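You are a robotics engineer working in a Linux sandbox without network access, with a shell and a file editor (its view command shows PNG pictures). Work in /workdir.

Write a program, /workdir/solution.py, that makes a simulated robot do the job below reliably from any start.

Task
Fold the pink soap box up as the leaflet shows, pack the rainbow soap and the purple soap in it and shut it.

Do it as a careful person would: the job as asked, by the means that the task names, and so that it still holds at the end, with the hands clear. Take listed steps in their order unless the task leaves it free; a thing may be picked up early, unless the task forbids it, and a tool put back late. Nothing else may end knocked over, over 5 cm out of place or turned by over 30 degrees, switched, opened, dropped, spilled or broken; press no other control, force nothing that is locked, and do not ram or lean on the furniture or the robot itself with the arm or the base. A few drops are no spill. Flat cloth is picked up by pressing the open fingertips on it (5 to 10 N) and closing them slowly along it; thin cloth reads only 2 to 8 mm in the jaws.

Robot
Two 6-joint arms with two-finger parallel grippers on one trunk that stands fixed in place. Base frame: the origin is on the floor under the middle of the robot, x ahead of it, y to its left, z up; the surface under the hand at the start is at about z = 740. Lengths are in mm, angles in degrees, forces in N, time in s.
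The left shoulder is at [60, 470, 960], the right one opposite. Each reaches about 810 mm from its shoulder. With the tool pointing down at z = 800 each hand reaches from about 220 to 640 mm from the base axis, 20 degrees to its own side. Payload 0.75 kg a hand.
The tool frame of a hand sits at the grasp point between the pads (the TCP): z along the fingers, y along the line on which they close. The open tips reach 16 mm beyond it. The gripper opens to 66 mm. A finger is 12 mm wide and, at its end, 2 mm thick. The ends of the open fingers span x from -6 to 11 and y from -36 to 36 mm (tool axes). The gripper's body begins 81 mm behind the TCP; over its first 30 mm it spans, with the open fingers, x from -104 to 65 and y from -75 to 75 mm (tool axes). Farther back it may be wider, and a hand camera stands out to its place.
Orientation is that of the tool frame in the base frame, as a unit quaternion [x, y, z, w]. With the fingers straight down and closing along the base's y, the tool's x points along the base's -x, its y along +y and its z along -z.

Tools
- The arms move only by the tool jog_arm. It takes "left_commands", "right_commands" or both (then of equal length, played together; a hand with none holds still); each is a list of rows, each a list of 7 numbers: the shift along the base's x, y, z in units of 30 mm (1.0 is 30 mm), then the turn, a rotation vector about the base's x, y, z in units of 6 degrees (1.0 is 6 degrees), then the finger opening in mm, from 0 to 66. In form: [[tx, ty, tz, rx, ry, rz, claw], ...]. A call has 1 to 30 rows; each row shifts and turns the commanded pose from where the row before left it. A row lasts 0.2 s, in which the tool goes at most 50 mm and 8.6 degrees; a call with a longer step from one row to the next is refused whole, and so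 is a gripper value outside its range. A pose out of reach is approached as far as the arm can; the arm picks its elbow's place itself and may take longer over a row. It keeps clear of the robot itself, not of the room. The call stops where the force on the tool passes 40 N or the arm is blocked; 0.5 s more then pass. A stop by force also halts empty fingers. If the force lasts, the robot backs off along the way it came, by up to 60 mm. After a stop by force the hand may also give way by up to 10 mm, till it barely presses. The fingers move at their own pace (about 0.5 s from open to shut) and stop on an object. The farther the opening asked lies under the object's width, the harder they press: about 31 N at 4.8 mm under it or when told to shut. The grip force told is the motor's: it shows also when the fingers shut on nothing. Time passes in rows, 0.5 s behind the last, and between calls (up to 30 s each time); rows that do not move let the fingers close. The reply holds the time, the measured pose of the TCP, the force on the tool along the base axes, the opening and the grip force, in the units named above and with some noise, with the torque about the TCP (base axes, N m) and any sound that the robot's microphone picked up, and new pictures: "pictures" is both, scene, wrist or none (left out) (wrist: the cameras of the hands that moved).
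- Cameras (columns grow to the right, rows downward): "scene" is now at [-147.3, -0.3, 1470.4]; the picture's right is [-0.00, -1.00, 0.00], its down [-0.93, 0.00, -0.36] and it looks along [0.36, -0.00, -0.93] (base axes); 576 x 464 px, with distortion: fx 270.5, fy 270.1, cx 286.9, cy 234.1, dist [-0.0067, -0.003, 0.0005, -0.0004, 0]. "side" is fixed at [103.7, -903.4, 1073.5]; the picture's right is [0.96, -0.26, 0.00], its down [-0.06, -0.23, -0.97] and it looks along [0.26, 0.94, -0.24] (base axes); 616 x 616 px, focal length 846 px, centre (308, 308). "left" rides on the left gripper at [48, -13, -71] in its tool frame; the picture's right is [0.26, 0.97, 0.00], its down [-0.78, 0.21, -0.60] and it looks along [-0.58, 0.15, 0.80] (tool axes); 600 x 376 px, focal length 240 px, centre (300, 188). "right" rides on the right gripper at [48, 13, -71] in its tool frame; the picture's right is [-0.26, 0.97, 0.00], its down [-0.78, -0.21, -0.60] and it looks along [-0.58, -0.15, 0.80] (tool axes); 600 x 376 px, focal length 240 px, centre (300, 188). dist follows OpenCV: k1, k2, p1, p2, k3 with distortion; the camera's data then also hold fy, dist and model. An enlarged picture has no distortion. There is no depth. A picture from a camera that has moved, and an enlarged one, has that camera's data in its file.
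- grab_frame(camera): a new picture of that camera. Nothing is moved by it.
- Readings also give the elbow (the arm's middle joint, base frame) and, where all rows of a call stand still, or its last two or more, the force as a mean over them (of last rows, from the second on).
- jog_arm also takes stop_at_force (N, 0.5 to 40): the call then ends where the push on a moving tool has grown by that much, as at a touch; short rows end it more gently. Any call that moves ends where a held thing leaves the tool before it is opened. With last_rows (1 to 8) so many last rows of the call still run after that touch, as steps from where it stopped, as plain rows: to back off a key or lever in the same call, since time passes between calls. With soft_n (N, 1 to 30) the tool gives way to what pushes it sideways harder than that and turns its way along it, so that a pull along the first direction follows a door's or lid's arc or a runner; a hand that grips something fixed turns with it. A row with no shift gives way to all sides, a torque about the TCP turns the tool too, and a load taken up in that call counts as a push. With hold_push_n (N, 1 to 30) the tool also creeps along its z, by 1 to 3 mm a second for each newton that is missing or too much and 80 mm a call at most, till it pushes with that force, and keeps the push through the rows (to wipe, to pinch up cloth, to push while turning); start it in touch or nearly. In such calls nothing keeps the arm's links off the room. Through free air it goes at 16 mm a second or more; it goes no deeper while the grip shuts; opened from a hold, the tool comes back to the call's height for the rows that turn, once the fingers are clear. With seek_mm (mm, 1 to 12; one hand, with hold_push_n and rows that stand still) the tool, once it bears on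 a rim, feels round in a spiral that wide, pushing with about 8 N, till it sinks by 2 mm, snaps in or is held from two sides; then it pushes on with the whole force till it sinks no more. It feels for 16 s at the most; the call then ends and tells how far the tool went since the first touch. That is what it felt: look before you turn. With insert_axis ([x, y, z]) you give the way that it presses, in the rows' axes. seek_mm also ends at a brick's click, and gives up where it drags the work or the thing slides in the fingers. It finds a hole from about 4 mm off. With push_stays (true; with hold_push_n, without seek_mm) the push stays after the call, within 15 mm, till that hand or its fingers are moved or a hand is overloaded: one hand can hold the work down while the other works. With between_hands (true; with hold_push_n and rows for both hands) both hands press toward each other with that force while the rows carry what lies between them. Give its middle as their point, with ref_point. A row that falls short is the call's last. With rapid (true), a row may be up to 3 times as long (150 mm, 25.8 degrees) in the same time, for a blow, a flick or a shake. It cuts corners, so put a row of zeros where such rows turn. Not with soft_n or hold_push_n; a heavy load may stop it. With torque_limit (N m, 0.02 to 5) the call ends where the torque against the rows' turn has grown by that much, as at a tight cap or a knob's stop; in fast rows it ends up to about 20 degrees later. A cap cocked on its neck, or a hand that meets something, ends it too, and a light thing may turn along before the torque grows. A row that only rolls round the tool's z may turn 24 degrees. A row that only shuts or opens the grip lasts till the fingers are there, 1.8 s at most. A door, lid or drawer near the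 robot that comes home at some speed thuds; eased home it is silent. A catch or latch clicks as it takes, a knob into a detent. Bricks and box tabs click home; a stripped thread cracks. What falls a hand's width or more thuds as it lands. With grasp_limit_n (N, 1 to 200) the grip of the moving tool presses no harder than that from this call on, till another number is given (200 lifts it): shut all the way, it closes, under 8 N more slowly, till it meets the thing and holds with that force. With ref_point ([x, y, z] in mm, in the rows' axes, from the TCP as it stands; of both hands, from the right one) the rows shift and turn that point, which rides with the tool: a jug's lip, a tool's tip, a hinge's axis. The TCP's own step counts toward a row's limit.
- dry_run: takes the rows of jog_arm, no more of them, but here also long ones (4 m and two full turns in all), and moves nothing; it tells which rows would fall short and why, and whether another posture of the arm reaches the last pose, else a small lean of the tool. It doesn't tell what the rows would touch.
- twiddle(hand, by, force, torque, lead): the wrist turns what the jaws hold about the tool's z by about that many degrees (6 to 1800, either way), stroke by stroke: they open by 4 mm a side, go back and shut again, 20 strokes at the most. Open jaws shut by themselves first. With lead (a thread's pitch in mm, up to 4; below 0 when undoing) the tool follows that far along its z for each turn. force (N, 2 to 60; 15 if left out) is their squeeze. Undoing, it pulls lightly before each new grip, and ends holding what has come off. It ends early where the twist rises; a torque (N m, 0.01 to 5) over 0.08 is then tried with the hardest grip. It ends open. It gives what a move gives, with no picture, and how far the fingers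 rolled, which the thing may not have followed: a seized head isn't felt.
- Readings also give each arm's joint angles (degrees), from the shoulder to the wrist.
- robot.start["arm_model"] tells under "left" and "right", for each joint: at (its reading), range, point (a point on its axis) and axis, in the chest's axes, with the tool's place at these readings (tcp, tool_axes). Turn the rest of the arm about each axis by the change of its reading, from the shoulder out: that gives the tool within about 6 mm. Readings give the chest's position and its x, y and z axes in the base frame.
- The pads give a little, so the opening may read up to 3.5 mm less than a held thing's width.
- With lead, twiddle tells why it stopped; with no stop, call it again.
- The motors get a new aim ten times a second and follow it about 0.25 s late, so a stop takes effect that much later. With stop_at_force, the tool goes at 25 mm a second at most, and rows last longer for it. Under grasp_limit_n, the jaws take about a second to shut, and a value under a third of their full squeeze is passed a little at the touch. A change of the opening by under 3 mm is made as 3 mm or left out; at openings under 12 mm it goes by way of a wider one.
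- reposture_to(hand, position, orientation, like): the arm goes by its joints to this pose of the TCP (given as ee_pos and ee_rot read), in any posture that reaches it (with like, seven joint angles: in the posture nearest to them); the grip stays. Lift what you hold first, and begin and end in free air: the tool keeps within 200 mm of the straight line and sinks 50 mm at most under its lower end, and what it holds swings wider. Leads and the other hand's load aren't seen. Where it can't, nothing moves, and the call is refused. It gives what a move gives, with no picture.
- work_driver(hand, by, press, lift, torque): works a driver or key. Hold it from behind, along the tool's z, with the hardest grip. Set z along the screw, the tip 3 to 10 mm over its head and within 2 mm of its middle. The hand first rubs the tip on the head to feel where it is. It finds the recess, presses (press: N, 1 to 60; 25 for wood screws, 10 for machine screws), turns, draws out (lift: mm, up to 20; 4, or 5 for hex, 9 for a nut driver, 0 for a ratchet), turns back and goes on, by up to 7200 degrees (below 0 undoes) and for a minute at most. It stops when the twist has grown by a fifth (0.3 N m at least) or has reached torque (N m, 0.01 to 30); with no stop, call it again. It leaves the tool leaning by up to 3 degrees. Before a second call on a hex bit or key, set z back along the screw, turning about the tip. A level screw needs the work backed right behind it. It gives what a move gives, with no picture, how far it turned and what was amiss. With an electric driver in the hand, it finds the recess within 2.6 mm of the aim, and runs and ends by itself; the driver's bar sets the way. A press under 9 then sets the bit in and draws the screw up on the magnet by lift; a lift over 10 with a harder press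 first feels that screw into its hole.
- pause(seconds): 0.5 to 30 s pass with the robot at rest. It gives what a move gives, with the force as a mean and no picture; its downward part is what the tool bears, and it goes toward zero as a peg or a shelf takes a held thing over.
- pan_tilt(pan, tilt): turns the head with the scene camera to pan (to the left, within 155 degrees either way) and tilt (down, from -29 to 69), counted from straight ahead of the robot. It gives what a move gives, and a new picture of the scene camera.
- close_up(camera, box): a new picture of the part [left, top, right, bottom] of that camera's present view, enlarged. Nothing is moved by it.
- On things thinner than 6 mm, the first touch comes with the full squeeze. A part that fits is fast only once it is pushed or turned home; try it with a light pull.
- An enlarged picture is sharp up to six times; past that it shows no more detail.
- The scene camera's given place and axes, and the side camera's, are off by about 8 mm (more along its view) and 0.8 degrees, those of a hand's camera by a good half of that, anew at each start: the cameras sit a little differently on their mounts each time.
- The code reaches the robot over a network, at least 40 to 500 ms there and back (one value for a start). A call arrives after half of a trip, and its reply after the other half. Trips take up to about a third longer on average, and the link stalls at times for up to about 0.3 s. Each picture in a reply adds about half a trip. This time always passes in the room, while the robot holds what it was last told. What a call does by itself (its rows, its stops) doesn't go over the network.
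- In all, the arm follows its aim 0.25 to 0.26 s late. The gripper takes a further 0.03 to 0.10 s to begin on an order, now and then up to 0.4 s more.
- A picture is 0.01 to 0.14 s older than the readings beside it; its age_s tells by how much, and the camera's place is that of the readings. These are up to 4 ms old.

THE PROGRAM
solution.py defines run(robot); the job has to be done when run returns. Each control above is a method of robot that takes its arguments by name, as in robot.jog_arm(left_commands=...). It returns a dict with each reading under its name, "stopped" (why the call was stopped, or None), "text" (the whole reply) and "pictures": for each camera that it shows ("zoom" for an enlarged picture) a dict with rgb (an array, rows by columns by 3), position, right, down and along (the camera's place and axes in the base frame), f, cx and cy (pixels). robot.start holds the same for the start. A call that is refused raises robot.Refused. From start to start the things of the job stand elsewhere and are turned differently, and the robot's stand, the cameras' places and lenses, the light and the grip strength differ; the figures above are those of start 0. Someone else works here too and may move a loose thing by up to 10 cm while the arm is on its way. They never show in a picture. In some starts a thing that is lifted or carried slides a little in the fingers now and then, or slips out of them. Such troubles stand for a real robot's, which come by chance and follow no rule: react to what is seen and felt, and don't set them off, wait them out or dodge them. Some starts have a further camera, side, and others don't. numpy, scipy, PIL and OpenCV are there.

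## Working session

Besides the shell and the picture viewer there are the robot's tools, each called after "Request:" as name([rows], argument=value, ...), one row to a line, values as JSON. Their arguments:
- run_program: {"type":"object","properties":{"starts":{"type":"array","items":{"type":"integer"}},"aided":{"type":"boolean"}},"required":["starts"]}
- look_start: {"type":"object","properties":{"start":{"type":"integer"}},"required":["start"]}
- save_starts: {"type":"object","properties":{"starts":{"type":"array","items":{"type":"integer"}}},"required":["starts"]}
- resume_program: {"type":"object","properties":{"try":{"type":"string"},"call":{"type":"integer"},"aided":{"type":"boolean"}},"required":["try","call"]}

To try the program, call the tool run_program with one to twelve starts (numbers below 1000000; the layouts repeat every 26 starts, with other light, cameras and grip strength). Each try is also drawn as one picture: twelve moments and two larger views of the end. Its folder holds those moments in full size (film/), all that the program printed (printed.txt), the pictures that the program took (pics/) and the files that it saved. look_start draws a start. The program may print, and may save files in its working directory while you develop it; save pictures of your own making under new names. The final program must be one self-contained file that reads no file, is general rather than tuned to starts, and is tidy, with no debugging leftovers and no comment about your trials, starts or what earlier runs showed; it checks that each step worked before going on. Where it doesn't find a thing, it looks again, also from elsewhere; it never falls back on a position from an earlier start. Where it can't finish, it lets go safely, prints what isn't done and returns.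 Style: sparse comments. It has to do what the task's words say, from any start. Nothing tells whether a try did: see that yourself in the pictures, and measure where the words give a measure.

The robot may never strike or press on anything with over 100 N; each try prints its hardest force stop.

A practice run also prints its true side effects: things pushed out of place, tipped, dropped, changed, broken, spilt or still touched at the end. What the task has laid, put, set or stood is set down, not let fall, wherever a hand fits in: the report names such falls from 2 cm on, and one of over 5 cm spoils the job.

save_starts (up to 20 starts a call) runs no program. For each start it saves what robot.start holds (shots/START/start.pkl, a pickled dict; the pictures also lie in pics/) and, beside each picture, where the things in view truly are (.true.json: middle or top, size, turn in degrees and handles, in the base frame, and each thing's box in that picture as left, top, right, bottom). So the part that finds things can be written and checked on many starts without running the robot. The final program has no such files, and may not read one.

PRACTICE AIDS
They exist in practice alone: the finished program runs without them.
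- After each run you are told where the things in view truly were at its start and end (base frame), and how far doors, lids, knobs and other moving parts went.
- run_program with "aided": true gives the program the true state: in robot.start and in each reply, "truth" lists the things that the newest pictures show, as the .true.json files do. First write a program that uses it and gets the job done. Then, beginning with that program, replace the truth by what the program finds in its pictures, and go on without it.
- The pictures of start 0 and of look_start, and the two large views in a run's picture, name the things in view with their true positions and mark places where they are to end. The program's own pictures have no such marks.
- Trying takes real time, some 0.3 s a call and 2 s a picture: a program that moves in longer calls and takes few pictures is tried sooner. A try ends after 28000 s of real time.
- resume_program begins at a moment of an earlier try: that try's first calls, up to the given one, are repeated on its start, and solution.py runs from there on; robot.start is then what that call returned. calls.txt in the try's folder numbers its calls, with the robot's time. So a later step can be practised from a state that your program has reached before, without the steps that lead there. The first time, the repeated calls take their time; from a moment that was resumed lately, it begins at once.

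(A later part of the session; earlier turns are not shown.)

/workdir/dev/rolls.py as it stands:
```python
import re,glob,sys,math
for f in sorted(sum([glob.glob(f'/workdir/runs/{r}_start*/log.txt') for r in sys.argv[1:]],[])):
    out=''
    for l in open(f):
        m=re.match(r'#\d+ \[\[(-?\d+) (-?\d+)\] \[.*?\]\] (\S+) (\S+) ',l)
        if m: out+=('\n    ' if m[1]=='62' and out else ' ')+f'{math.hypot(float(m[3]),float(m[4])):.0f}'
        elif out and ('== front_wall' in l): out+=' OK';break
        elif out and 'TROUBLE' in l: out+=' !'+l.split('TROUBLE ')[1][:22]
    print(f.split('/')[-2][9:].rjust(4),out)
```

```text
truly, parts that move: pink soap box left front ear turns from 90 (shut) to 0 (open) degrees: 0 at the start, -10.8 to 143.5 on the way, 89.4 at the end; pink soap box left side turns from 90 (shut) to 0 (open) degrees: 0 at the start, -0.1 to 139.3 on the way, 89.3 at the end; pink soap box front wall turns from 90 (shut) to 0 (open) degrees: -0 at the start, -0.2 to 93 on the way, 89.2 at the end; pink soap box wall top turns from 90 (shut) to 0 (open) degrees: -0 at the start, -0 to 100.1 on the way, 80.7 at the end; pink soap box inner wall turns from 90 (shut) to 0 (open) degrees: -0 at the start, -0.5 to 106.8 on the way, 98 at the end; pink soap box left back ear turns from 90 (shut) to 0 (open) degrees: 0 at the start, -10.7 to 142.6 on the way, 83.9 at the end; pink soap box back wall turns from 90 (shut) to 0 (open) degrees: -0 at the start, -1.2 to 7.5 on the way, 0.1 at the end; pink soap box right front ear turns from 90 (shut) to 0 (open) degrees: 0 at the start, -0.2 to 143 on the way, 89.4 at the end

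start 284: the program ran to its end; ended at 842 s after 390 calls; force stops 0; side effects: none; picture: runs/102_start284/film.png
truly, at the start (base frame, mm): pink soap box middle [353.0, 101.0, 741.0], turned -32.0 degrees; rainbow soap middle [419.0, -136.0, 758.0], turned -115.0 degrees; pink soap box inside top [354.0, 103.0, 743.0], turned -32.0 degrees; purple soap middle [502.0, -183.0, 758.0], turned -122.0 degrees; soap board middle [460.0, -160.0, 743.0], turned -119.0 degrees; pink soap box inner wall middle [294.0, 6.0, 741.0], turned to 0.0 degrees (shut 90.0, open 0.0); pink soap box right front ear middle [404.0, -14.0, 741.0], turned to 0.0 degrees (shut 90.0, open 0.0); pink soap box wall top middle [305.0, 24.0, 741.0], turned to -0.0 degrees (shut 90.0, open 0.0); pink soap box left front ear middle [228.0, 97.0, 741.0], turned to -0.0 degrees (shut 90.0, open 0.0); pink soap box front wall middle [316.0, 42.0, 741.0], turned to -0.0 degrees (shut 90.0, open 0.0); pink soap box left side middle [265.0, 157.0, 741.0], turned to 0.0 degrees (shut 90.0, open 0.0); pink soap box left back ear middle [302.0, 215.0, 741.0], turned to 0.0 degrees (shut 90.0, open 0.0); pink soap box back wall middle [390.0, 160.0, 741.0], turned to -0.0 degrees (shut 90.0, open 0.0); pink soap box right side middle [442.0, 46.0, 741.0], turned to 0.0 degrees (shut 90.0, open 0.0); pink soap box left lid wing middle [346.0, 267.0, 741.0], turned to 0.0 degrees (shut 90.0, open 0.0); pink soap box lid middle [425.0, 215.0, 741.0], turned to -0.0 degrees (shut 90.0, open 0.0)
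truly, at the end (base frame, mm): pink soap box middle [342.0, 154.0, 741.0], turned 156.0 degrees; rainbow soap middle [419.0, -136.0, 758.0], turned -115.0 degrees; pink soap box inside top [341.0, 153.0, 743.0], turned 156.0 degrees; purple soap middle [502.0, -183.0, 758.0], turned -122.0 degrees; pink soap box right front ear middle [302.0, 225.0, 760.0], turned to 89.4 degrees (shut 90.0, open 0.0); pink soap box wall top middle [362.0, 199.0, 778.0], turned to 81.3 degrees (shut 90.0, open 0.0); pink soap box front wall middle [363.0, 202.0, 760.0], turned to 89.2 degrees (shut 90.0, open 0.0); pink soap box inner wall middle [360.0, 195.0, 761.0], turned to 97.5 degrees (shut 90.0, open 0.0); pink soap box right side middle [262.0, 190.0, 760.0], turned to 87.9 degrees (shut 90.0, open 0.0); pink soap box left front ear middle [421.0, 172.0, 760.0], turned to 89.4 degrees (shut 90.0, open 0.0); soap board middle [460.0, -160.0, 743.0], turned -119.0 degrees; pink soap box right back ear middle [260.0, 136.0, 760.0], turned to 83.9 degrees (shut 90.0, open 0.0); pink soap box left side middle [421.0, 119.0, 760.0], turned to 87.9 degrees (shut 90.0, open 0.0); pink soap box left back ear middle [382.0, 81.0, 760.0], turned to 84.5 degrees (shut 90.0, open 0.0); pink soap box back wall middle [313.0, 91.0, 741.0], turned to 0.0 degrees (shut 90.0, open 0.0)
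truly, parts that move: pink soap box inner wall turns from 90 (shut) to 0 (open) degrees: 0 at the start, -1.3 to 109 on the way, 97.5 at the end; pink soap box right front ear turns from 90 (shut) to 0 (open) degrees: 0 at the start, -0.2 to 143.6 on the way, 89.4 at the end; pink soap box wall top turns from 90 (shut) to 0 (open) degrees: -0 at the start, -0.1 to 112.1 on the way, 81.3 at the end; pink soap box left front ear turns from 90 (shut) to 0 (open) degrees: -0 at the start, -12.5 to 144.1 on the way, 89.4 at the end; pink soap box front wall turns from 90 (shut) to 0 (open) degrees: -0 at the start, -0.1 to 91.6 on the way, 89.2 at the end; pink soap box left side turns from 90 (shut) to 0 (open) degrees: 0 at the start, -0.2 to 140.1 on the way, 87.9 at the end; pink soap box left back ear turns from 90 (shut) to 0 (open) degrees: 0 at the start, -12.5 to 143.1 on the way, 84.5 at the end; pink soap box back wall turns from 90 (shut) to 0 (open) degrees: -0 at the start, -0.2 to 1.7 on the way, 0 at the end

start 329: the program ran to its end; ended at 722 s after 345 calls; force stops 0; side effects: none; picture: runs/102_start329/film.png
truly, at the start (base frame, mm): pink soap box middle [382.0, 97.0, 741.0], turned -96.0 degrees; rainbow soap middle [320.0, -131.0, 758.0], turned -130.0 degrees; pink soap box inside top [384.0, 97.0, 743.0], turned -96.0 degrees; purple soap middle [389.0, -198.0, 758.0], turned -137.0 degrees; soap board middle [354.0, -165.0, 743.0], turned -134.0 degrees; pink soap box front wall middle [313.0, 105.0, 741.0], turned to -0.0 degrees (shut 90.0, open 0.0); pink soap box wall top middle [292.0, 107.0, 741.0], turned to -0.0 degrees (shut 90.0, open 0.0); pink soap box inner wall middle [271.0, 110.0, 741.0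], turned to -0.0 degrees (shut 90.0, open 0.0); pink soap box left front ear middle [324.0, 209.0, 741.0], turned to 0.0 degrees (shut 90.0, open 0.0); pink soap box left side middle [394.0, 201.0, 741.0], turned to 0.0 degrees (shut 90.0, open 0.0); pink soap box back wall middle [452.0, 89.0, 741.0], turned to -0.0 degrees (shut 90.0, open 0.0); pink soap box right front ear middle [301.0, 1.0, 741.0], turned to 0.0 degrees (shut 90.0, open 0.0); pink soap box right side middle [371.0, -7.0, 741.0], turned to 0.0 degrees (shut 90.0, open 0.0); pink soap box left back ear middle [463.0, 193.0, 741.0], turned to 0.0 degrees (shut 90.0, open 0.0); pink soap box right back ear middle [439.0, -14.0, 741.0], turned to 0.0 degrees (shut 90.0, open 0.0); pink soap box right lid wing middle [507.0, -12.0, 741.0], turned to 0.0 degrees (shut 90.0, open 0.0)
truly, at the end (base frame, mm): pink soap box middle [345.0, 181.0, 741.0], turned 155.0 degrees; rainbow soap middle [320.0, -131.0, 758.0], turned -130.0 degrees; pink soap box inside top [344.0, 179.0, 743.0], turned 155.0 degrees; purple soap middle [389.0, -198.0, 758.0], turned -137.0 degrees; pink soap box right front ear middle [307.0, 252.0, 759.0], turned to 89.4 degrees (shut 90.0, open 0.0); pink soap box wall top middle [366.0, 225.0, 778.0], turned to 84.2 degrees (shut 90.0, open 0.0); pink soap box front wall middle [367.0, 228.0, 760.0], turned to 89.1 degrees (shut 90.0, open 0.0); pink soap box inner wall middle [364.0, 221.0, 761.0], turned to 94.6 degrees (shut 90.0, open 0.0); pink soap box right side middle [267.0, 217.0, 760.0], turned to 90.2 degrees (shut 90.0, open 0.0); pink soap box left front ear middle [424.0, 198.0, 759.0], turned to 89.4 degrees (shut 90.0, open 0.0); soap board middle [354.0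, -165.0, 743.0], turned -134.0 degrees; pink soap box right back ear middle [264.0, 163.0, 759.0], turned to 84.9 degrees (shut 90.0, open 0.0); pink soap box left side middle [423.0, 144.0, 760.0], turned to 90.2 degrees (shut 90.0, open 0.0); pink soap box left back ear middle [383.0, 107.0, 759.0], turned to 84.1 degrees (shut 90.0, open 0.0); pink soap box back wall middle [316.0, 118.0, 741.0], turned to 0.0 degrees (shut 90.0, open 0.0)
truly, parts that move: pink soap box front wall turns from 90 (shut) to 0 (open) degrees: -0 at the start, -0.1 to 91.9 on the way, 89.1 at the end; pink soap box wall top turns from 90 (shut) to 0 (open) degrees: -0 at the start, -0 to 114.4 on the way, 84.2 at the end; pink soap box inner wall turns from 90 (shut) to 0 (open) degrees: -0 at the start, -0 to 108.2 on the way, 94.6 at the end; pink soap box left front ear turns from 90 (shut) to 0 (open) degrees: 0 at the start, -14.9 to 143.4 on the way, 89.4 at the end; pink soap box left side turns from 90 (shut) to 0 (open) degrees: 0 at the start, 0 to 141.3 on the way, 90.2 at the end; pink soap box back wall turns from 90 (shut) to 0 (open) degrees: -0 at the start, -0.3 to 1.8 on the way, 0 at the end; pink soap box right front ear turns from 90 (shut) to 0 (open) degrees: 0 at the start, -14.7 to 142.4 on the way, 89.4 at the end; pink soap box right side turns from 90 (shut) to 0 (open) degrees: 0 at the start, 0 to 141.2 on the way, 90.2 at the end

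start 281: the program ran to its end; ended at 747 s after 342 calls; force stops 0; side effects: none; picture: runs/102_start281/film.png
truly, at the start (base frame, mm): pink soap box middle [389.0, 66.0, 741.0], turned -114.0 degrees; rainbow soap middle [428.0, -242.0, 758.0], turned -8.0 degrees; pink soap box inside top [390.0, 65.0, 743.0], turned -114.0 degrees; purple soap middle [447.0, -148.0, 758.0], turned -15.0 degrees; soap board middle [437.0, -195.0, 743.0], turned -12.0 degrees; pink soap box front wall middle [325.0, 94.0, 741.0], turned to -0.0 degrees (shut 90.0, open 0.0); pink soap box wall top middle [305.0, 103.0, 741.0], turned to -0.0 degrees (shut 90.0, open 0.0); pink soap box right back ear middle [409.0, -58.0, 741.0], turned to 0.0 degrees (shut 90.0, open 0.0); pink soap box inner wall middle [286.0, 111.0, 741.0], turned to -0.0 degrees (shut 90.0, open 0.0); pink soap box right lid wing middle [475.0, -77.0, 741.0], turned to 0.0 degrees (shut 90.0, open 0.0); pink soap box left front ear middle [367.0, 190.0, 741.0], turned to 0.0 degrees (shut 90.0, open 0.0); pink soap box right side middle [346.0, -30.0, 741.0], turned to 0.0 degrees (shut 90.0, open 0.0); pink soap box left side middle [431.0, 161.0, 741.0], turned to 0.0 degrees (shut 90.0, open 0.0); pink soap box right front ear middle [282.0, -1.0, 741.0], turned to 0.0 degrees (shut 90.0, open 0.0); pink soap box back wall middle [452.0, 37.0, 741.0], turned to -0.0 degrees (shut 90.0, open 0.0); pink soap box left back ear middle [494.0, 133.0, 741.0], turned to 0.0 degrees (shut 90.0, open 0.0)
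truly, at the end (base frame, mm): pink soap box middle [346.0, 161.0, 741.0], turned 155.0 degrees; rainbow soap middle [428.0, -242.0, 758.0], turned -8.0 degrees; pink soap box inside top [345.0, 159.0, 743.0], turned 155.0 degrees; purple soap middle [447.0, -148.0, 758.0], turned -15.0 degrees; pink soap box right front ear middle [308.0, 232.0, 760.0], turned to 89.4 degrees (shut 90.0, open 0.0); pink soap box wall top middle [367.0, 205.0, 778.0], turned to 81.5 degrees (shut 90.0, open 0.0); pink soap box front wall middle [368.0, 208.0, 760.0], turned to 89.2 degrees (shut 90.0, open 0.0); pink soap box inner wall middle [365.0, 201.0, 761.0], turned to 97.3 degrees (shut 90.0, open 0.0); soap board middle [437.0, -195.0, 743.0], turned -12.0 degrees; pink soap box right side middle [267.0, 197.0, 760.0], turned to 89.1 degrees (shut 90.0, open 0.0); pink soap box left front ear middle [425.0, 177.0, 760.0], turned to 89.4 degrees (shut 90.0, open 0.0); pink soap box right back ear middle [265.0, 143.0, 760.0], turned to 85.0 degrees (shut 90.0, open 0.0); pink soap box left side middle [425.0, 124.0, 760.0], turned to 89.2 degrees (shut 90.0, open 0.0); pink soap box left back ear middle [385.0, 87.0, 760.0], turned to 83.1 degrees (shut 90.0, open 0.0); pink soap box back wall middle [317.0, 97.0, 741.0], turned to -0.0 degrees (shut 90.0, open 0.0)
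truly, parts that move: pink soap box front wall turns from 90 (shut) to 0 (open) degrees: -0 at the start, -0 to 91.7 on the way, 89.2 at the end; pink soap box wall top turns from 90 (shut) to 0 (open) degrees: -0 at the start, -0 to 112.5 on the way, 81.5 at the end; pink soap box right back ear turns from 90 (shut) to 0 (open) degrees: 0 at the start, -12.7 to 144.4 on the way, 85 at the end; pink soap box inner wall turns from 90 (shut) to 0 (open) degrees: -0 at the start, -0 to 108.1 on the way, 97.3 at the end; pink soap box right lid wing turns from 90 (shut) to 0 (open) degrees: 0 at the start, -0.4 to 0 on the way, -0 at the end; pink soap box left front ear turns from 90 (shut) to 0 (open) degrees: 0 at the start, -14.3 to 144 on the way, 89.4 at the end; pink soap box right side turns from 90 (shut) to 0 (open) degrees: 0 at the start, 0 to 140.2 on the way, 89.1 at the end; pink soap box left side turns from 90 (shut) to 0 (open) degrees: 0 at the start, -0.2 to 141 on the way, 89.2 at the end

start 352: the program ran to its end; ended at 832 s after 379 calls; force stops 0; side effects: none; picture: runs/102_start352/film.png
truly, at the start (base frame, mm): pink soap box middle [398.0, 52.0, 741.0], turned -71.0 degrees; rainbow soap middle [341.0, -308.0, 758.0], turned -55.0 degrees; pink soap box inside top [400.0, 52.0, 743.0], turned -71.0 degrees; purple soap middle [423.0, -259.0, 758.0], turned -62.0 degrees; pink soap box front wall middle [332.0, 29.0, 741.0], turned to -0.0 degrees (shut 90.0, open 0.0); pink soap box wall top middle [312.0, 22.0, 741.0], turned to -0.0 degrees (shut 90.0, open 0.0); pink soap box inner wall middle [292.0, 15.0, 741.0], turned to -0.0 degrees (shut 90.0, open 0.0); pink soap box left front ear middle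 [297.0, 127.0, 741.0], turned to 0.0 degrees (shut 90.0, open 0.0); pink soap box left side middle [364.0, 151.0, 741.0], turned to 0.0 degrees (shut 90.0, open 0.0); soap board middle [382.0, -284.0, 743.0], turned -59.0 degrees; pink soap box back wall middle [464.0, 75.0, 741.0], turned to -0.0 degrees (shut 90.0, open 0.0); pink soap box right front ear middle [366.0, -70.0, 741.0], turned to 0.0 degrees (shut 90.0, open 0.0); pink soap box left back ear middle [429.0, 173.0, 741.0], turned to 0.0 degrees (shut 90.0, open 0.0); pink soap box right side middle [432.0, -47.0, 741.0], turned to 0.0 degrees (shut 90.0, open 0.0); pink soap box right back ear middle [497.0, -24.0, 741.0], turned to 0.0 degrees (shut 90.0, open 0.0); pink soap box lid middle [525.0, 96.0, 741.0], turned to -0.0 degrees (shut 90.0, open 0.0)
truly, at the end (base frame, mm): pink soap box middle [344.0, 141.0, 742.0], turned 164.0 degrees; rainbow soap middle [341.0, -308.0, 758.0], turned -55.0 degrees; pink soap box inside top [343.0, 139.0, 743.0], turned 164.0 degrees; purple soap middle [423.0, -259.0, 758.0], turned -62.0 degrees; soap board middle [382.0, -284.0, 743.0], turned -59.0 degrees; pink soap box wall top middle [357.0, 188.0, 778.0], turned to 81.4 degrees (shut 90.0, open 0.0); pink soap box right front ear middle [295.0, 206.0, 760.0], turned to 89.4 degrees (shut 90.0, open 0.0); pink soap box front wall middle [358.0, 191.0, 760.0], turned to 89.2 degrees (shut 90.0, open 0.0); pink soap box inner wall middle [356.0, 184.0, 761.0], turned to 97.3 degrees (shut 90.0, open 0.0); pink soap box left front ear middle [420.0, 169.0, 760.0], turned to 89.4 degrees (shut 90.0, open 0.0); pink soap box right side middle [260.0, 165.0, 760.0], turned to 88.0 degrees (shut 90.0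, open 0.0); pink soap box left side middle [427.0, 116.0, 760.0], turned to 88.0 degrees (shut 90.0, open 0.0); pink soap box right back ear middle [266.0, 111.0, 760.0], turned to 84.1 degrees (shut 90.0, open 0.0); pink soap box left back ear middle [393.0, 74.0, 760.0], turned to 83.3 degrees (shut 90.0, open 0.0)
truly, parts that move: pink soap box front wall turns from 90 (shut) to 0 (open) degrees: -0 at the start, -0.1 to 91.7 on the way, 89.2 at the end; pink soap box wall top turns from 90 (shut) to 0 (open) degrees: -0 at the start, -0 to 105.3 on the way, 81.4 at the end; pink soap box inner wall turns from 90 (shut) to 0 (open) degrees: -0 at the start, -0.2 to 109.2 on the way, 97.3 at the end; pink soap box left front ear turns from 90 (shut) to 0 (open) degrees: 0 at the start, -16.8 to 143.7 on the way, 89.4 at the end; pink soap box left side turns from 90 (shut) to 0 (open) degrees: 0 at the start, -0.2 to 141.9 on the way, 88 at the end; pink soap box back wall turns from 90 (shut) to 0 (open) degrees: -0 at the start, -0.5 to 3.2 on the way, -0 at the end; pink soap box right front ear turns from 90 (shut) to 0 (open) degrees: 0 at the start, -12.4 to 141.2 on the way, 89.4 at the end; pink soap box left back ear turns from 90 (shut) to 0 (open) degrees: 0 at the start, -16.8 to 141.5 on the way, 83.3 at the end

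start 358: the program ran to its end; ended at 708 s after 340 calls; force stops 0; side effects: none; picture: runs/102_start358/film.png
truly, at the start (base frame, mm): pink soap box middle [324.0, 251.0, 741.0], turned -143.0 degrees; rainbow soap middle [321.0, -153.0, 758.0], turned -145.0 degrees; pink soap box inside top [325.0, 250.0, 743.0], turned -143.0 degrees; purple soap middle [371.0, -235.0, 758.0], turned -152.0 degrees; pink soap box left side middle [407.0, 315.0, 741.0], turned to 0.0 degrees (shut 90.0, open 0.0); pink soap box left back ear middle [449.0, 260.0, 741.0], turned to 0.0 degrees (shut 90.0, open 0.0); pink soap box left front ear middle [365.0, 370.0, 741.0], turned to 0.0 degrees (shut 90.0, open 0.0); pink soap box back wall middle [366.0, 196.0, 741.0], turned to -0.0 degrees (shut 90.0, open 0.0); pink soap box left lid wing middle [482.0, 200.0, 741.0], turned to 0.0 degrees (shut 90.0, open 0.0); pink soap box front wall middle [282.0, 307.0, 741.0], turned to -0.0 degrees (shut 90.0, open 0.0); pink soap box right lid wing middle [332.0, 85.0, 741.0], turned to 0.0 degrees (shut 90.0, open 0.0); pink soap box wall top middle [269.0, 324.0, 741.0], turned to -0.0 degrees (shut 90.0, open 0.0); pink soap box lid middle [405.0, 144.0, 741.0], turned to -0.0 degrees (shut 90.0, open 0.0); pink soap box inner wall middle [256.0, 341.0, 741.0], turned to -0.0 degrees (shut 90.0, open 0.0); soap board middle [346.0, -194.0, 743.0], turned -149.0 degrees; pink soap box right back ear middle [283.0, 133.0, 741.0], turned to 0.0 degrees (shut 90.0, open 0.0)
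truly, at the end (base frame, mm): pink soap box middle [339.0, 177.0, 741.0], turned 156.0 degrees; rainbow soap middle [321.0, -153.0, 758.0], turned -145.0 degrees; pink soap box inside top [338.0, 175.0, 743.0], turned 156.0 degrees; purple soap middle [371.0, -235.0, 758.0], turned -152.0 degrees; pink soap box right front ear middle [299.0, 247.0, 760.0], turned to 89.4 degrees (shut 90.0, open 0.0); pink soap box wall top middle [358.0, 222.0, 778.0], turned to 82.4 degrees (shut 90.0, open 0.0); pink soap box front wall middle [360.0, 225.0, 760.0], turned to 89.1 degrees (shut 90.0, open 0.0); pink soap box inner wall middle [357.0, 218.0, 761.0], turned to 96.4 degrees (shut 90.0, open 0.0); pink soap box left front ear middle [418.0, 195.0, 760.0], turned to 89.4 degrees (shut 90.0, open 0.0); soap board middle [346.0, -194.0, 743.0], turned -149.0 degrees; pink soap box right side middle [259.0, 212.0, 760.0], turned to 88.1 degrees (shut 90.0, open 0.0); pink soap box left side middle [419.0, 142.0, 760.0], turned to 88.1 degrees (shut 90.0, open 0.0); pink soap box right back ear middle [258.0, 157.0, 760.0], turned to 84.2 degrees (shut 90.0, open 0.0); pink soap box left back ear middle [380.0, 104.0, 760.0], turned to 84.5 degrees (shut 90.0, open 0.0); pink soap box back wall middle [311.0, 113.0, 741.0], turned to 0.0 degrees (shut 90.0, open 0.0)
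truly, parts that move: pink soap box left side turns from 90 (shut) to 0 (open) degrees: 0 at the start, 0 to 139.5 on the way, 88.1 at the end; pink soap box left back ear turns from 90 (shut) to 0 (open) degrees: 0 at the start, -11.3 to 143.6 on the way, 84.5 at the end; pink soap box left front ear turns from 90 (shut) to 0 (open) degrees: 0 at the start, -11.3 to 143 on the way, 89.4 at the end; pink soap box back wall turns from 90 (shut) to 0 (open) degrees: -0 at the start, -0.5 to 1.6 on the way, 0 at the end; pink soap box left lid wing turns from 90 (shut) to 0 (open) degrees: 0 at the start, 0 to 0.4 on the way, 0.2 at the end; pink soap box front wall turns from 90 (shut) to 0 (open) degrees: -0 at the start, -0.1 to 89.8 on the way, 89.1 at the end; pink soap box right lid wing turns from 90 (shut) to 0 (open) degrees: 0 at the start, 0 to 0.3 on the way, 0.2 at the end; pink soap box wall top turns from 90 (shut) to 0 (open) degrees: -0 at the start, -0 to 110.9 on the way, 82.4 at the end

start 340: the program ran to its end; ended at 108 s after 43 calls; force stops 0; side effects: none; picture: runs/102_start340/film.png
truly, at the start (base frame, mm): pink soap box middle [366.0, 105.0, 741.0], turned -121.0 degrees; rainbow soap middle [416.0, -230.0, 758.0], turned 79.0 degrees; pink soap box inside top [368.0, 104.0, 743.0], turned -121.0 degrees; purple soap middle [323.0, -206.0, 758.0], turned 72.0 degrees; pink soap box front wall middle [307.0, 141.0, 741.0], turned to -0.0 degrees (shut 90.0, open 0.0); pink soap box right side middle [313.0, 16.0, 741.0], turned to 0.0 degrees (shut 90.0, open 0.0); pink soap box back wall middle [426.0, 69.0, 741.0], turned to -0.0 degrees (shut 90.0, open 0.0); pink soap box wall top middle [288.0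, 152.0, 741.0], turned to -0.0 degrees (shut 90.0, open 0.0); pink soap box right front ear middle [253.0, 52.0, 741.0], turned to 0.0 degrees (shut 90.0, open 0.0); pink soap box inner wall middle [270.0, 163.0, 741.0], turned to -0.0 degrees (shut 90.0, open 0.0); pink soap box right back ear middle [372.0, -20.0, 741.0], turned to 0.0 degrees (shut 90.0, open 0.0); pink soap box left side middle [420.0, 195.0, 741.0], turned to 0.0 degrees (shut 90.0, open 0.0); pink soap box left front ear middle [360.0, 231.0, 741.0], turned to 0.0 degrees (shut 90.0, open 0.0); pink soap box lid middle [482.0, 36.0, 741.0], turned to -0.0 degrees (shut 90.0, open 0.0); soap board middle [369.0, -218.0, 743.0], turned 75.0 degrees; pink soap box left back ear middle [479.0, 159.0, 741.0], turned to 0.0 degrees (shut 90.0, open 0.0)
truly, at the end (base frame, mm): pink soap box middle [366.0, 105.0, 741.0], turned -121.0 degrees; rainbow soap middle [416.0, -230.0, 758.0], turned 79.0 degrees; pink soap box inside top [368.0, 104.0, 743.0], turned -121.0 degrees; purple soap middle [323.0, -206.0, 758.0], turned 72.0 degrees; pink soap box left front ear middle [360.0, 231.0, 741.0], turned to 0.0 degrees (shut 90.0, open 0.0); soap board middle [369.0, -218.0, 743.0], turned 75.0 degrees; pink soap box left side middle [420.0, 195.0, 741.0], turned to 0.0 degrees (shut 90.0, open 0.0); pink soap box inner wall middle [270.0, 163.0, 741.0], turned to -0.0 degrees (shut 90.0, open 0.0); pink soap box left back ear middle [479.0, 159.0, 741.0], turned to 0.0 degrees (shut 90.0, open 0.0); pink soap box wall top middle [288.0, 152.0, 741.0], turned to -0.0 degrees (shut 90.0, open 0.0); pink soap box front wall middle [307.0, 141.0, 741.0], turned to -0.0 degrees (shut 90.0, open 0.0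)
truly, parts that move: pink soap box front wall turns from 90 (shut) to 0 (open) degrees: -0 at the start, -0 to -0 on the way, -0 at the end; pink soap box right side turns from 90 (shut) to 0 (open) degrees: 0 at the start, 0 to 0 on the way, 0 at the end; pink soap box back wall turns from 90 (shut) to 0 (open) degrees: -0 at the start, -0 to -0 on the way, -0 at the end; pink soap box wall top turns from 90 (shut) to 0 (open) degrees: -0 at the start, -0 to -0 on the way, -0 at the end; pink soap box right front ear turns from 90 (shut) to 0 (open) degrees: 0 at the start, 0 to 0 on the way, 0 at the end; pink soap box inner wall turns from 90 (shut) to 0 (open) degrees: -0 at the start, -0 to -0 on the way, -0 at the end; pink soap box right back ear turns from 90 (shut) to 0 (open) degrees: 0 at the start, 0 to 0 on the way, 0 at the end; pink soap box left side turns from 90 (shut) to 0 (open) degrees: 0 at the start, 0 to 0 on the way, 0 at the end
EXC ['measuring']

start 343: the program ran to its end; ended at 107 s after 43 calls; force stops 0; side effects: none; picture: runs/102_start343/film.png
truly, at the start (base frame, mm): pink soap box middle [378.0, 115.0, 741.0], turned 32.0 degrees; rainbow soap middle [369.0, -202.0, 758.0], turned -69.0 degrees; pink soap box inside top [377.0, 117.0, 743.0], turned 32.0 degrees; purple soap middle [461.0, -175.0, 758.0], turned -76.0 degrees; pink soap box back wall middle [341.0, 174.0, 741.0], turned to -0.0 degrees (shut 90.0, open 0.0); pink soap box right side middle [467.0, 171.0, 741.0], turned to 0.0 degrees (shut 90.0, open 0.0); pink soap box right back ear middle [430.0, 229.0, 741.0], turned to 0.0 degrees (shut 90.0, open 0.0); pink soap box front wall middle [415.0, 56.0, 741.0], turned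 to -0.0 degrees (shut 90.0, open 0.0); pink soap box lid middle [307.0, 229.0, 741.0], turned to -0.0 degrees (shut 90.0, open 0.0); pink soap box wall top middle [427.0, 38.0, 741.0], turned to -0.0 degrees (shut 90.0, open 0.0); pink soap box right front ear middle [504.0, 111.0, 741.0], turned to -0.0 degrees (shut 90.0, open 0.0); pink soap box right lid wing middle [386.0, 281.0, 741.0], turned to 0.0 degrees (shut 90.0, open 0.0); pink soap box left side middle [290.0, 60.0, 741.0], turned to 0.0 degrees (shut 90.0, open 0.0); pink soap box inner wall middle [438.0, 20.0, 741.0], turned to -0.0 degrees (shut 90.0, open 0.0); pink soap box left back ear middle [253.0, 118.0, 741.0], turned to 0.0 degrees (shut 90.0, open 0.0); pink soap box left front ear middle [327.0, 0.0, 741.0], turned to 0.0 degrees (shut 90.0, open 0.0)
truly, at the end (base frame, mm): pink soap box middle [378.0, 115.0, 741.0], turned 32.0 degrees; rainbow soap middle [369.0, -202.0, 758.0], turned -69.0 degrees; pink soap box inside top [377.0, 117.0, 743.0], turned 32.0 degrees; purple soap middle [461.0, -175.0, 758.0], turned -76.0 degrees; pink soap box right lid wing middle [386.0, 281.0, 741.0], turned to 0.0 degrees (shut 90.0, open 0.0); pink soap box lid flap middle [275.0, 280.0, 741.0], turned to 0.0 degrees (shut 90.0, open 0.0); pink soap box right back ear middle [430.0, 229.0, 741.0], turned to 0.0 degrees (shut 90.0, open 0.0); pink soap box lid middle [307.0, 229.0, 741.0], turned to -0.0 degrees (shut 90.0, open 0.0); soap board middle [415.0, -189.0, 743.0], turned -73.0 degrees; pink soap box back wall middle [341.0, 174.0, 741.0], turned to -0.0 degrees (shut 90.0, open 0.0); pink soap box right side middle [467.0, 171.0, 741.0], turned to 0.0 degrees (shut 90.0, open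 0.0); pink soap box left lid wing middle [226.0, 181.0, 741.0], turned to 0.0 degrees (shut 90.0, open 0.0); soap box leaflet middle [713.0, 278.0, 873.0], turned -83.0 degrees; pink soap box left back ear middle [253.0, 118.0, 741.0], turned to 0.0 degrees (shut 90.0, open 0.0); pink soap box right front ear middle [504.0, 111.0, 741.0], turned to -0.0 degrees (shut 90.0, open 0.0)
truly, parts that move: pink soap box back wall turns from 90 (shut) to 0 (open) degrees: -0 at the start, -0 to -0 on the way, -0 at the end; pink soap box right side turns from 90 (shut) to 0 (open) degrees: 0 at the start, 0 to 0 on the way, 0 at the end; pink soap box right back ear turns from 90 (shut) to 0 (open) degrees: 0 at the start, 0 to 0 on the way, 0 at the end; pink soap box front wall turns from 90 (shut) to 0 (open) degrees: -0 at the start, -0 to -0 on the way, -0 at the end; pink soap box lid turns from 90 (shut) to 0 (open) degrees: -0 at the start, -0 to -0 on the way, -0 at the end; pink soap box wall top turns from 90 (shut) to 0 (open) degrees: -0 at the start, -0 to -0 on the way, -0 at the end; pink soap box right front ear turns from 90 (shut) to 0 (open) degrees: -0 at the start, -0 to -0 on the way, -0 at the end; pink soap box right lid wing turns from 90 (shut) to 0 (open) degrees: 0 at the start, 0 to 0 on the way, 0 at the end
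EXC ['measuring']

start 346: the program ran to its end; ended at 85 s after 39 calls; force stops 0; side effects: none; picture: runs/102_start346/film.png
truly, at the start (base frame, mm): pink soap box middle [351.0, 97.0, 741.0], turned -118.0 degrees; rainbow soap middle [343.0, -281.0, 758.0], turned -29.0 degrees; pink soap box inside top [353.0, 97.0, 743.0], turned -118.0 degrees; purple soap middle [395.0, -200.0, 758.0], turned -36.0 degrees; pink soap box front wall middle [290.0, 130.0, 741.0], turned to -0.0 degrees (shut 90.0, open 0.0); pink soap box wall top middle [271.0, 140.0, 741.0], turned to -0.0 degrees (shut 90.0, open 0.0); pink soap box inner wall middle [252.0, 149.0, 741.0], turned to -0.0 degrees (shut 90.0, open 0.0); pink soap box left side middle [400.0, 190.0, 741.0], turned to 0.0 degrees (shut 90.0, open 0.0); pink soap box left front ear middle [338.0, 222.0, 741.0], turned to 0.0 degrees (shut 90.0, open 0.0); pink soap box back wall middle [413.0, 65.0, 741.0], turned to -0.0 degrees (shut 90.0, open 0.0); pink soap box right side middle [303.0, 5.0, 741.0], turned to 0.0 degrees (shut 90.0, open 0.0); pink soap box right front ear middle [241.0, 38.0, 741.0], turned to -0.0 degrees (shut 90.0, open 0.0); soap board middle [369.0, -240.0, 743.0], turned -33.0 degrees; pink soap box left back ear middle [461.0, 158.0, 741.0], turned to 0.0 degrees (shut 90.0, open 0.0); pink soap box right back ear middle [364.0, -27.0, 741.0], turned to 0.0 degrees (shut 90.0, open 0.0); pink soap box lid middle [470.0, 35.0, 741.0], turned to -0.0 degrees (shut 90.0, open 0.0)
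truly, at the end (base frame, mm): pink soap box middle [351.0, 97.0, 741.0], turned -118.0 degrees; rainbow soap middle [343.0, -281.0, 758.0], turned -29.0 degrees; pink soap box inside top [353.0, 97.0, 743.0], turned -118.0 degrees; purple soap middle [395.0, -200.0, 758.0], turned -36.0 degrees; soap board middle [369.0, -240.0, 743.0], turned -33.0 degrees; pink soap box left front ear middle [338.0, 222.0, 741.0], turned to 0.0 degrees (shut 90.0, open 0.0); pink soap box left side middle [400.0, 190.0, 741.0], turned to 0.0 degrees (shut 90.0, open 0.0); pink soap box left back ear middle [461.0, 158.0, 741.0], turned to 0.0 degrees (shut 90.0, open 0.0); pink soap box inner wall middle [252.0, 149.0, 741.0], turned to -0.0 degrees (shut 90.0, open 0.0); pink soap box wall top middle [271.0, 140.0, 741.0], turned to -0.0 degrees (shut 90.0, open 0.0); pink soap box front wall middle [290.0, 130.0, 741.0], turned to -0.0 degrees (shut 90.0, open 0.0); pink soap box left lid wing middle [516.0, 118.0, 741.0], turned to 0.0 degrees (shut 90.0, open 0.0)
truly, parts that move: pink soap box front wall turns from 90 (shut) to 0 (open) degrees: -0 at the start, -0 to -0 on the way, -0 at the end; pink soap box wall top turns from 90 (shut) to 0 (open) degrees: -0 at the start, -0 to -0 on the way, -0 at the end; pink soap box inner wall turns from 90 (shut) to 0 (open) degrees: -0 at the start, -0 to -0 on the way, -0 at the end; pink soap box left side turns from 90 (shut) to 0 (open) degrees: 0 at the start, 0 to 0 on the way, 0 at the end; pink soap box left front ear turns from 90 (shut) to 0 (open) degrees: 0 at the start, 0 to 0 on the way, 0 at the end; pink soap box back wall turns from 90 (shut) to 0 (open) degrees: -0 at the start, -0 to -0 on the way, -0 at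 the end; pink soap box right side turns from 90 (shut) to 0 (open) degrees: 0 at the start, 0 to 0 on the way, 0 at the end; pink soap box right front ear turns from 90 (shut) to 0 (open) degrees: -0 at the start, -0 to -0 on the way, -0 at the end
EXC ['measuring']

start 349: the program ran to its end; ended at 95 s after 39 calls; force stops 0; side effects: none; picture: runs/102_start349/film.png
truly, at the start (base frame, mm): pink soap box middle [341.0, 54.0, 741.0], turned -117.0 degrees; rainbow soap middle [404.0, -203.0, 758.0], turned 73.0 degrees; pink soap box inside top [342.0, 53.0, 743.0], turned -117.0 degrees; purple soap middle [315.0, -169.0, 758.0], turned 66.0 degrees; pink soap box left side middle [388.0, 148.0, 741.0], turned to 0.0 degrees (shut 90.0, open 0.0); pink soap box left back ear middle [449.0, 116.0, 741.0], turned to 0.0 degrees (shut 90.0, open 0.0); pink soap box left front ear middle [325.0, 179.0, 741.0], turned to 0.0 degrees (shut 90.0, open 0.0); pink soap box back wall middle [403.0, 23.0, 741.0], turned to -0.0 degrees (shut 90.0, open 0.0); pink soap box left lid wing middle [505.0, 77.0, 741.0], turned to 0.0 degrees (shut 90.0, open 0.0); pink soap box front wall middle [279.0, 86.0, 741.0], turned to -0.0 degrees (shut 90.0, open 0.0); soap board middle [360.0, -186.0, 743.0], turned 69.0 degrees; pink soap box wall top middle [259.0, 95.0, 741.0], turned to -0.0 degrees (shut 90.0, open 0.0); pink soap box lid middle [461.0, -6.0, 741.0], turned to -0.0 degrees (shut 90.0, open 0.0); pink soap box inner wall middle [241.0, 105.0, 741.0], turned to -0.0 degrees (shut 90.0, open 0.0); pink soap box right lid wing middle [420.0, -92.0, 741.0], turned to 0.0 degrees (shut 90.0, open 0.0); pink soap box right side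 middle [294.0, -39.0, 741.0], turned to 0.0 degrees (shut 90.0, open 0.0)
truly, at the end (base frame, mm): pink soap box middle [341.0, 54.0, 741.0], turned -117.0 degrees; rainbow soap middle [404.0, -203.0, 758.0], turned 73.0 degrees; pink soap box inside top [342.0, 53.0, 743.0], turned -117.0 degrees; purple soap middle [315.0, -169.0, 758.0], turned 66.0 degrees; soap board middle [360.0, -186.0, 743.0], turned 69.0 degrees; pink soap box left front ear middle [325.0, 179.0, 741.0], turned to 0.0 degrees (shut 90.0, open 0.0); pink soap box left side middle [388.0, 148.0, 741.0], turned to 0.0 degrees (shut 90.0, open 0.0); pink soap box left back ear middle [449.0, 116.0, 741.0], turned to 0.0 degrees (shut 90.0, open 0.0); pink soap box right lid wing middle [420.0, -92.0, 741.0], turned to 0.0 degrees (shut 90.0, open 0.0)
truly, parts that move: pink soap box left side turns from 90 (shut) to 0 (open) degrees: 0 at the start, 0 to 0 on the way, 0 at the end; pink soap box left back ear turns from 90 (shut) to 0 (open) degrees: 0 at the start, 0 to 0 on the way, 0 at the end; pink soap box left front ear turns from 90 (shut) to 0 (open) degrees: 0 at the start, 0 to 0 on the way, 0 at the end; pink soap box back wall turns from 90 (shut) to 0 (open) degrees: -0 at the start, -0 to -0 on the way, -0 at the end; pink soap box left lid wing turns from 90 (shut) to 0 (open) degrees: 0 at the start, 0 to 0 on the way, 0 at the end; pink soap box front wall turns from 90 (shut) to 0 (open) degrees: -0 at the start, -0 to -0 on the way, -0 at the end; pink soap box wall top turns from 90 (shut) to 0 (open) degrees: -0 at the start, -0 to -0 on the way, -0 at the end; pink soap box lid turns from 90 (shut) to 0 (open) degrees: -0 at the start, -0 to -0 on the way, -0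 at the end
EXC ['measuring']
```

```bash
cd /workdir; tail -12 runs/102_start340/log.txt | cut -c1-200; python3 dev/rolls.py 102; grep -n "TROUBLE\|STOP\|REACH\|ODD\|pinch" runs/102_start*/log.txt | cut -c9-200
```

```text
  File "solution.py", line 2176, in experiment
    job.work()
    ~~~~~~~~^^
  File "solution.py", line 2043, in work
    CHECK("ready", self)  #DEV
    ~~~~~^^^^^^^^^^^^^^^
  File "solution.py", line 2137, in CHECK
    open(f'ck_{name}.pkl', 'wb').write(zlib.compress(pickle.dumps(state)))
                                                     ~~~~~~~~~~~~^^^^^^^
AttributeError: Can't get local object 'experiment.<locals>.pry'

#43 end t 102 real 197
 259  2 2 1 2 2 1 2 2 2 2 2 5 !the front wall doesn't OK
 281  1 1 1 1 0 2 2 2 2 1 1 1 OK
 284  2 2 2 0 1 1 1 1 1 0 4 3 OK
 313  1 2 1 1 2 0 2 3 2 0 2 1 OK
 329  1 0 1 1 1 1 0 1 1 1 2 2 OK
 330  0 0 0 0 1 1 3 2 2 1 2 1 OK
 340 
 343 
 346 
 349 
 352  1 1 1 1 1 1 0 2 2 2 1 3 OK
 358  2 1 1 0 1 1 1 2 2 2 2 2 OK
_start259/log.txt:214:#413 STOP stopped in row 2 (left hand): the held thing left the tool; the commanded pose is now the  True
_start259/log.txt:218:#419 STOP stopped in row 2 (left hand): the held thing left the tool; the commanded pose is now the  True
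_start259/log.txt:220:#424 STOP stopped in row 1 (left hand): the held thing left the tool; the commanded pose is now the  True
_start259/log.txt:232:#445 TROUBLE the front wall doesn't stay |  {IW:98.0 FW:89.2}
_start281/log.txt:164:#321 STOP stopped in row 1 (left hand): the held thing left the tool; the commanded pose is now the  True
_start284/log.txt:196:#360 STOP stopped in row 2 (left hand): the held thing left the tool; the commanded pose is now the  True
_start284/log.txt:198:#363 STOP stopped in row 2 (left hand): the held thing left the tool; the commanded pose is now the  True
_start284/log.txt:200:#365 STOP stopped in row 1 (left hand): the held thing left the tool; the commanded pose is now the  True
_start284/log.txt:202:#369 STOP stopped in row 2 (left hand): the held thing left the tool; the commanded pose is now the  True
_start313/log.txt:182:#306 TROUBLE the front wall rose without bending | 
_start313/log.txt:189:#316 pinch 1.9 | 
_start313/log.txt:190:#318 pinch turned 1.9 [-3.6  3.9  5.9] |  {IW:12.0 WT:101 FW:18.2} at [347. 177. 156.  12.]
_start313/log.txt:191:#321 pinch done |  {IW:1.2 WT:60.2} at [343. 178. 155.   0.]
_start313/log.txt:216:#372 STOP stopped in row 2 (left hand): the held thing left the tool; the commanded pose is now the  True
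_start313/log.txt:221:#377 STOP stopped in row 2 (left hand): the held thing left the tool; the commanded pose is now the  True
_start313/log.txt:224:#381 STOP stopped in row 2 (left hand): the held thing left the tool; the commanded pose is now the  True
_start329/log.txt:166:#310 STOP stopped in row 2 (left hand): the held thing left the tool; the commanded pose is now the  True
_start329/log.txt:169:#314 STOP stopped in row 2 (left hand): the held thing left the tool; the commanded pose is now the  True
_start329/log.txt:172:#319 STOP stopped in row 1 (left hand): the held thing left the tool; the commanded pose is now the  True
_start330/log.txt:184:#343 STOP stopped in row 2 (left hand): the held thing left the tool; the commanded pose is now the  True
_start330/log.txt:186:#346 STOP stopped in row 3 (left hand): the held thing left the tool; the commanded pose is now the  True
_start330/log.txt:187:#347 STOP stopped in row 1 (left hand): the held thing left the tool; the commanded pose is now the  True
_start330/log.txt:189:#351 STOP stopped in row 1 (left hand): the held thing left the tool; the commanded pose is now the  True
_start352/log.txt:189:#349 STOP stopped in row 2 (left hand): the held thing left the tool; the commanded pose is now the  True
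_start352/log.txt:191:#354 STOP stopped in row 2 (left hand): the held thing left the tool; the commanded pose is now the  True
_start352/log.txt:195:#360 STOP stopped in row 1 (left hand): the held thing left the tool; the commanded pose is now the  True
_start358/log.txt:165:#310 STOP stopped in row 2 (left hand): the held thing left the tool; the commanded pose is now the  True
_start358/log.txt:168:#319 STOP stopped in row 1 (left hand): the held thing left the tool; the commanded pose is now the  True
```

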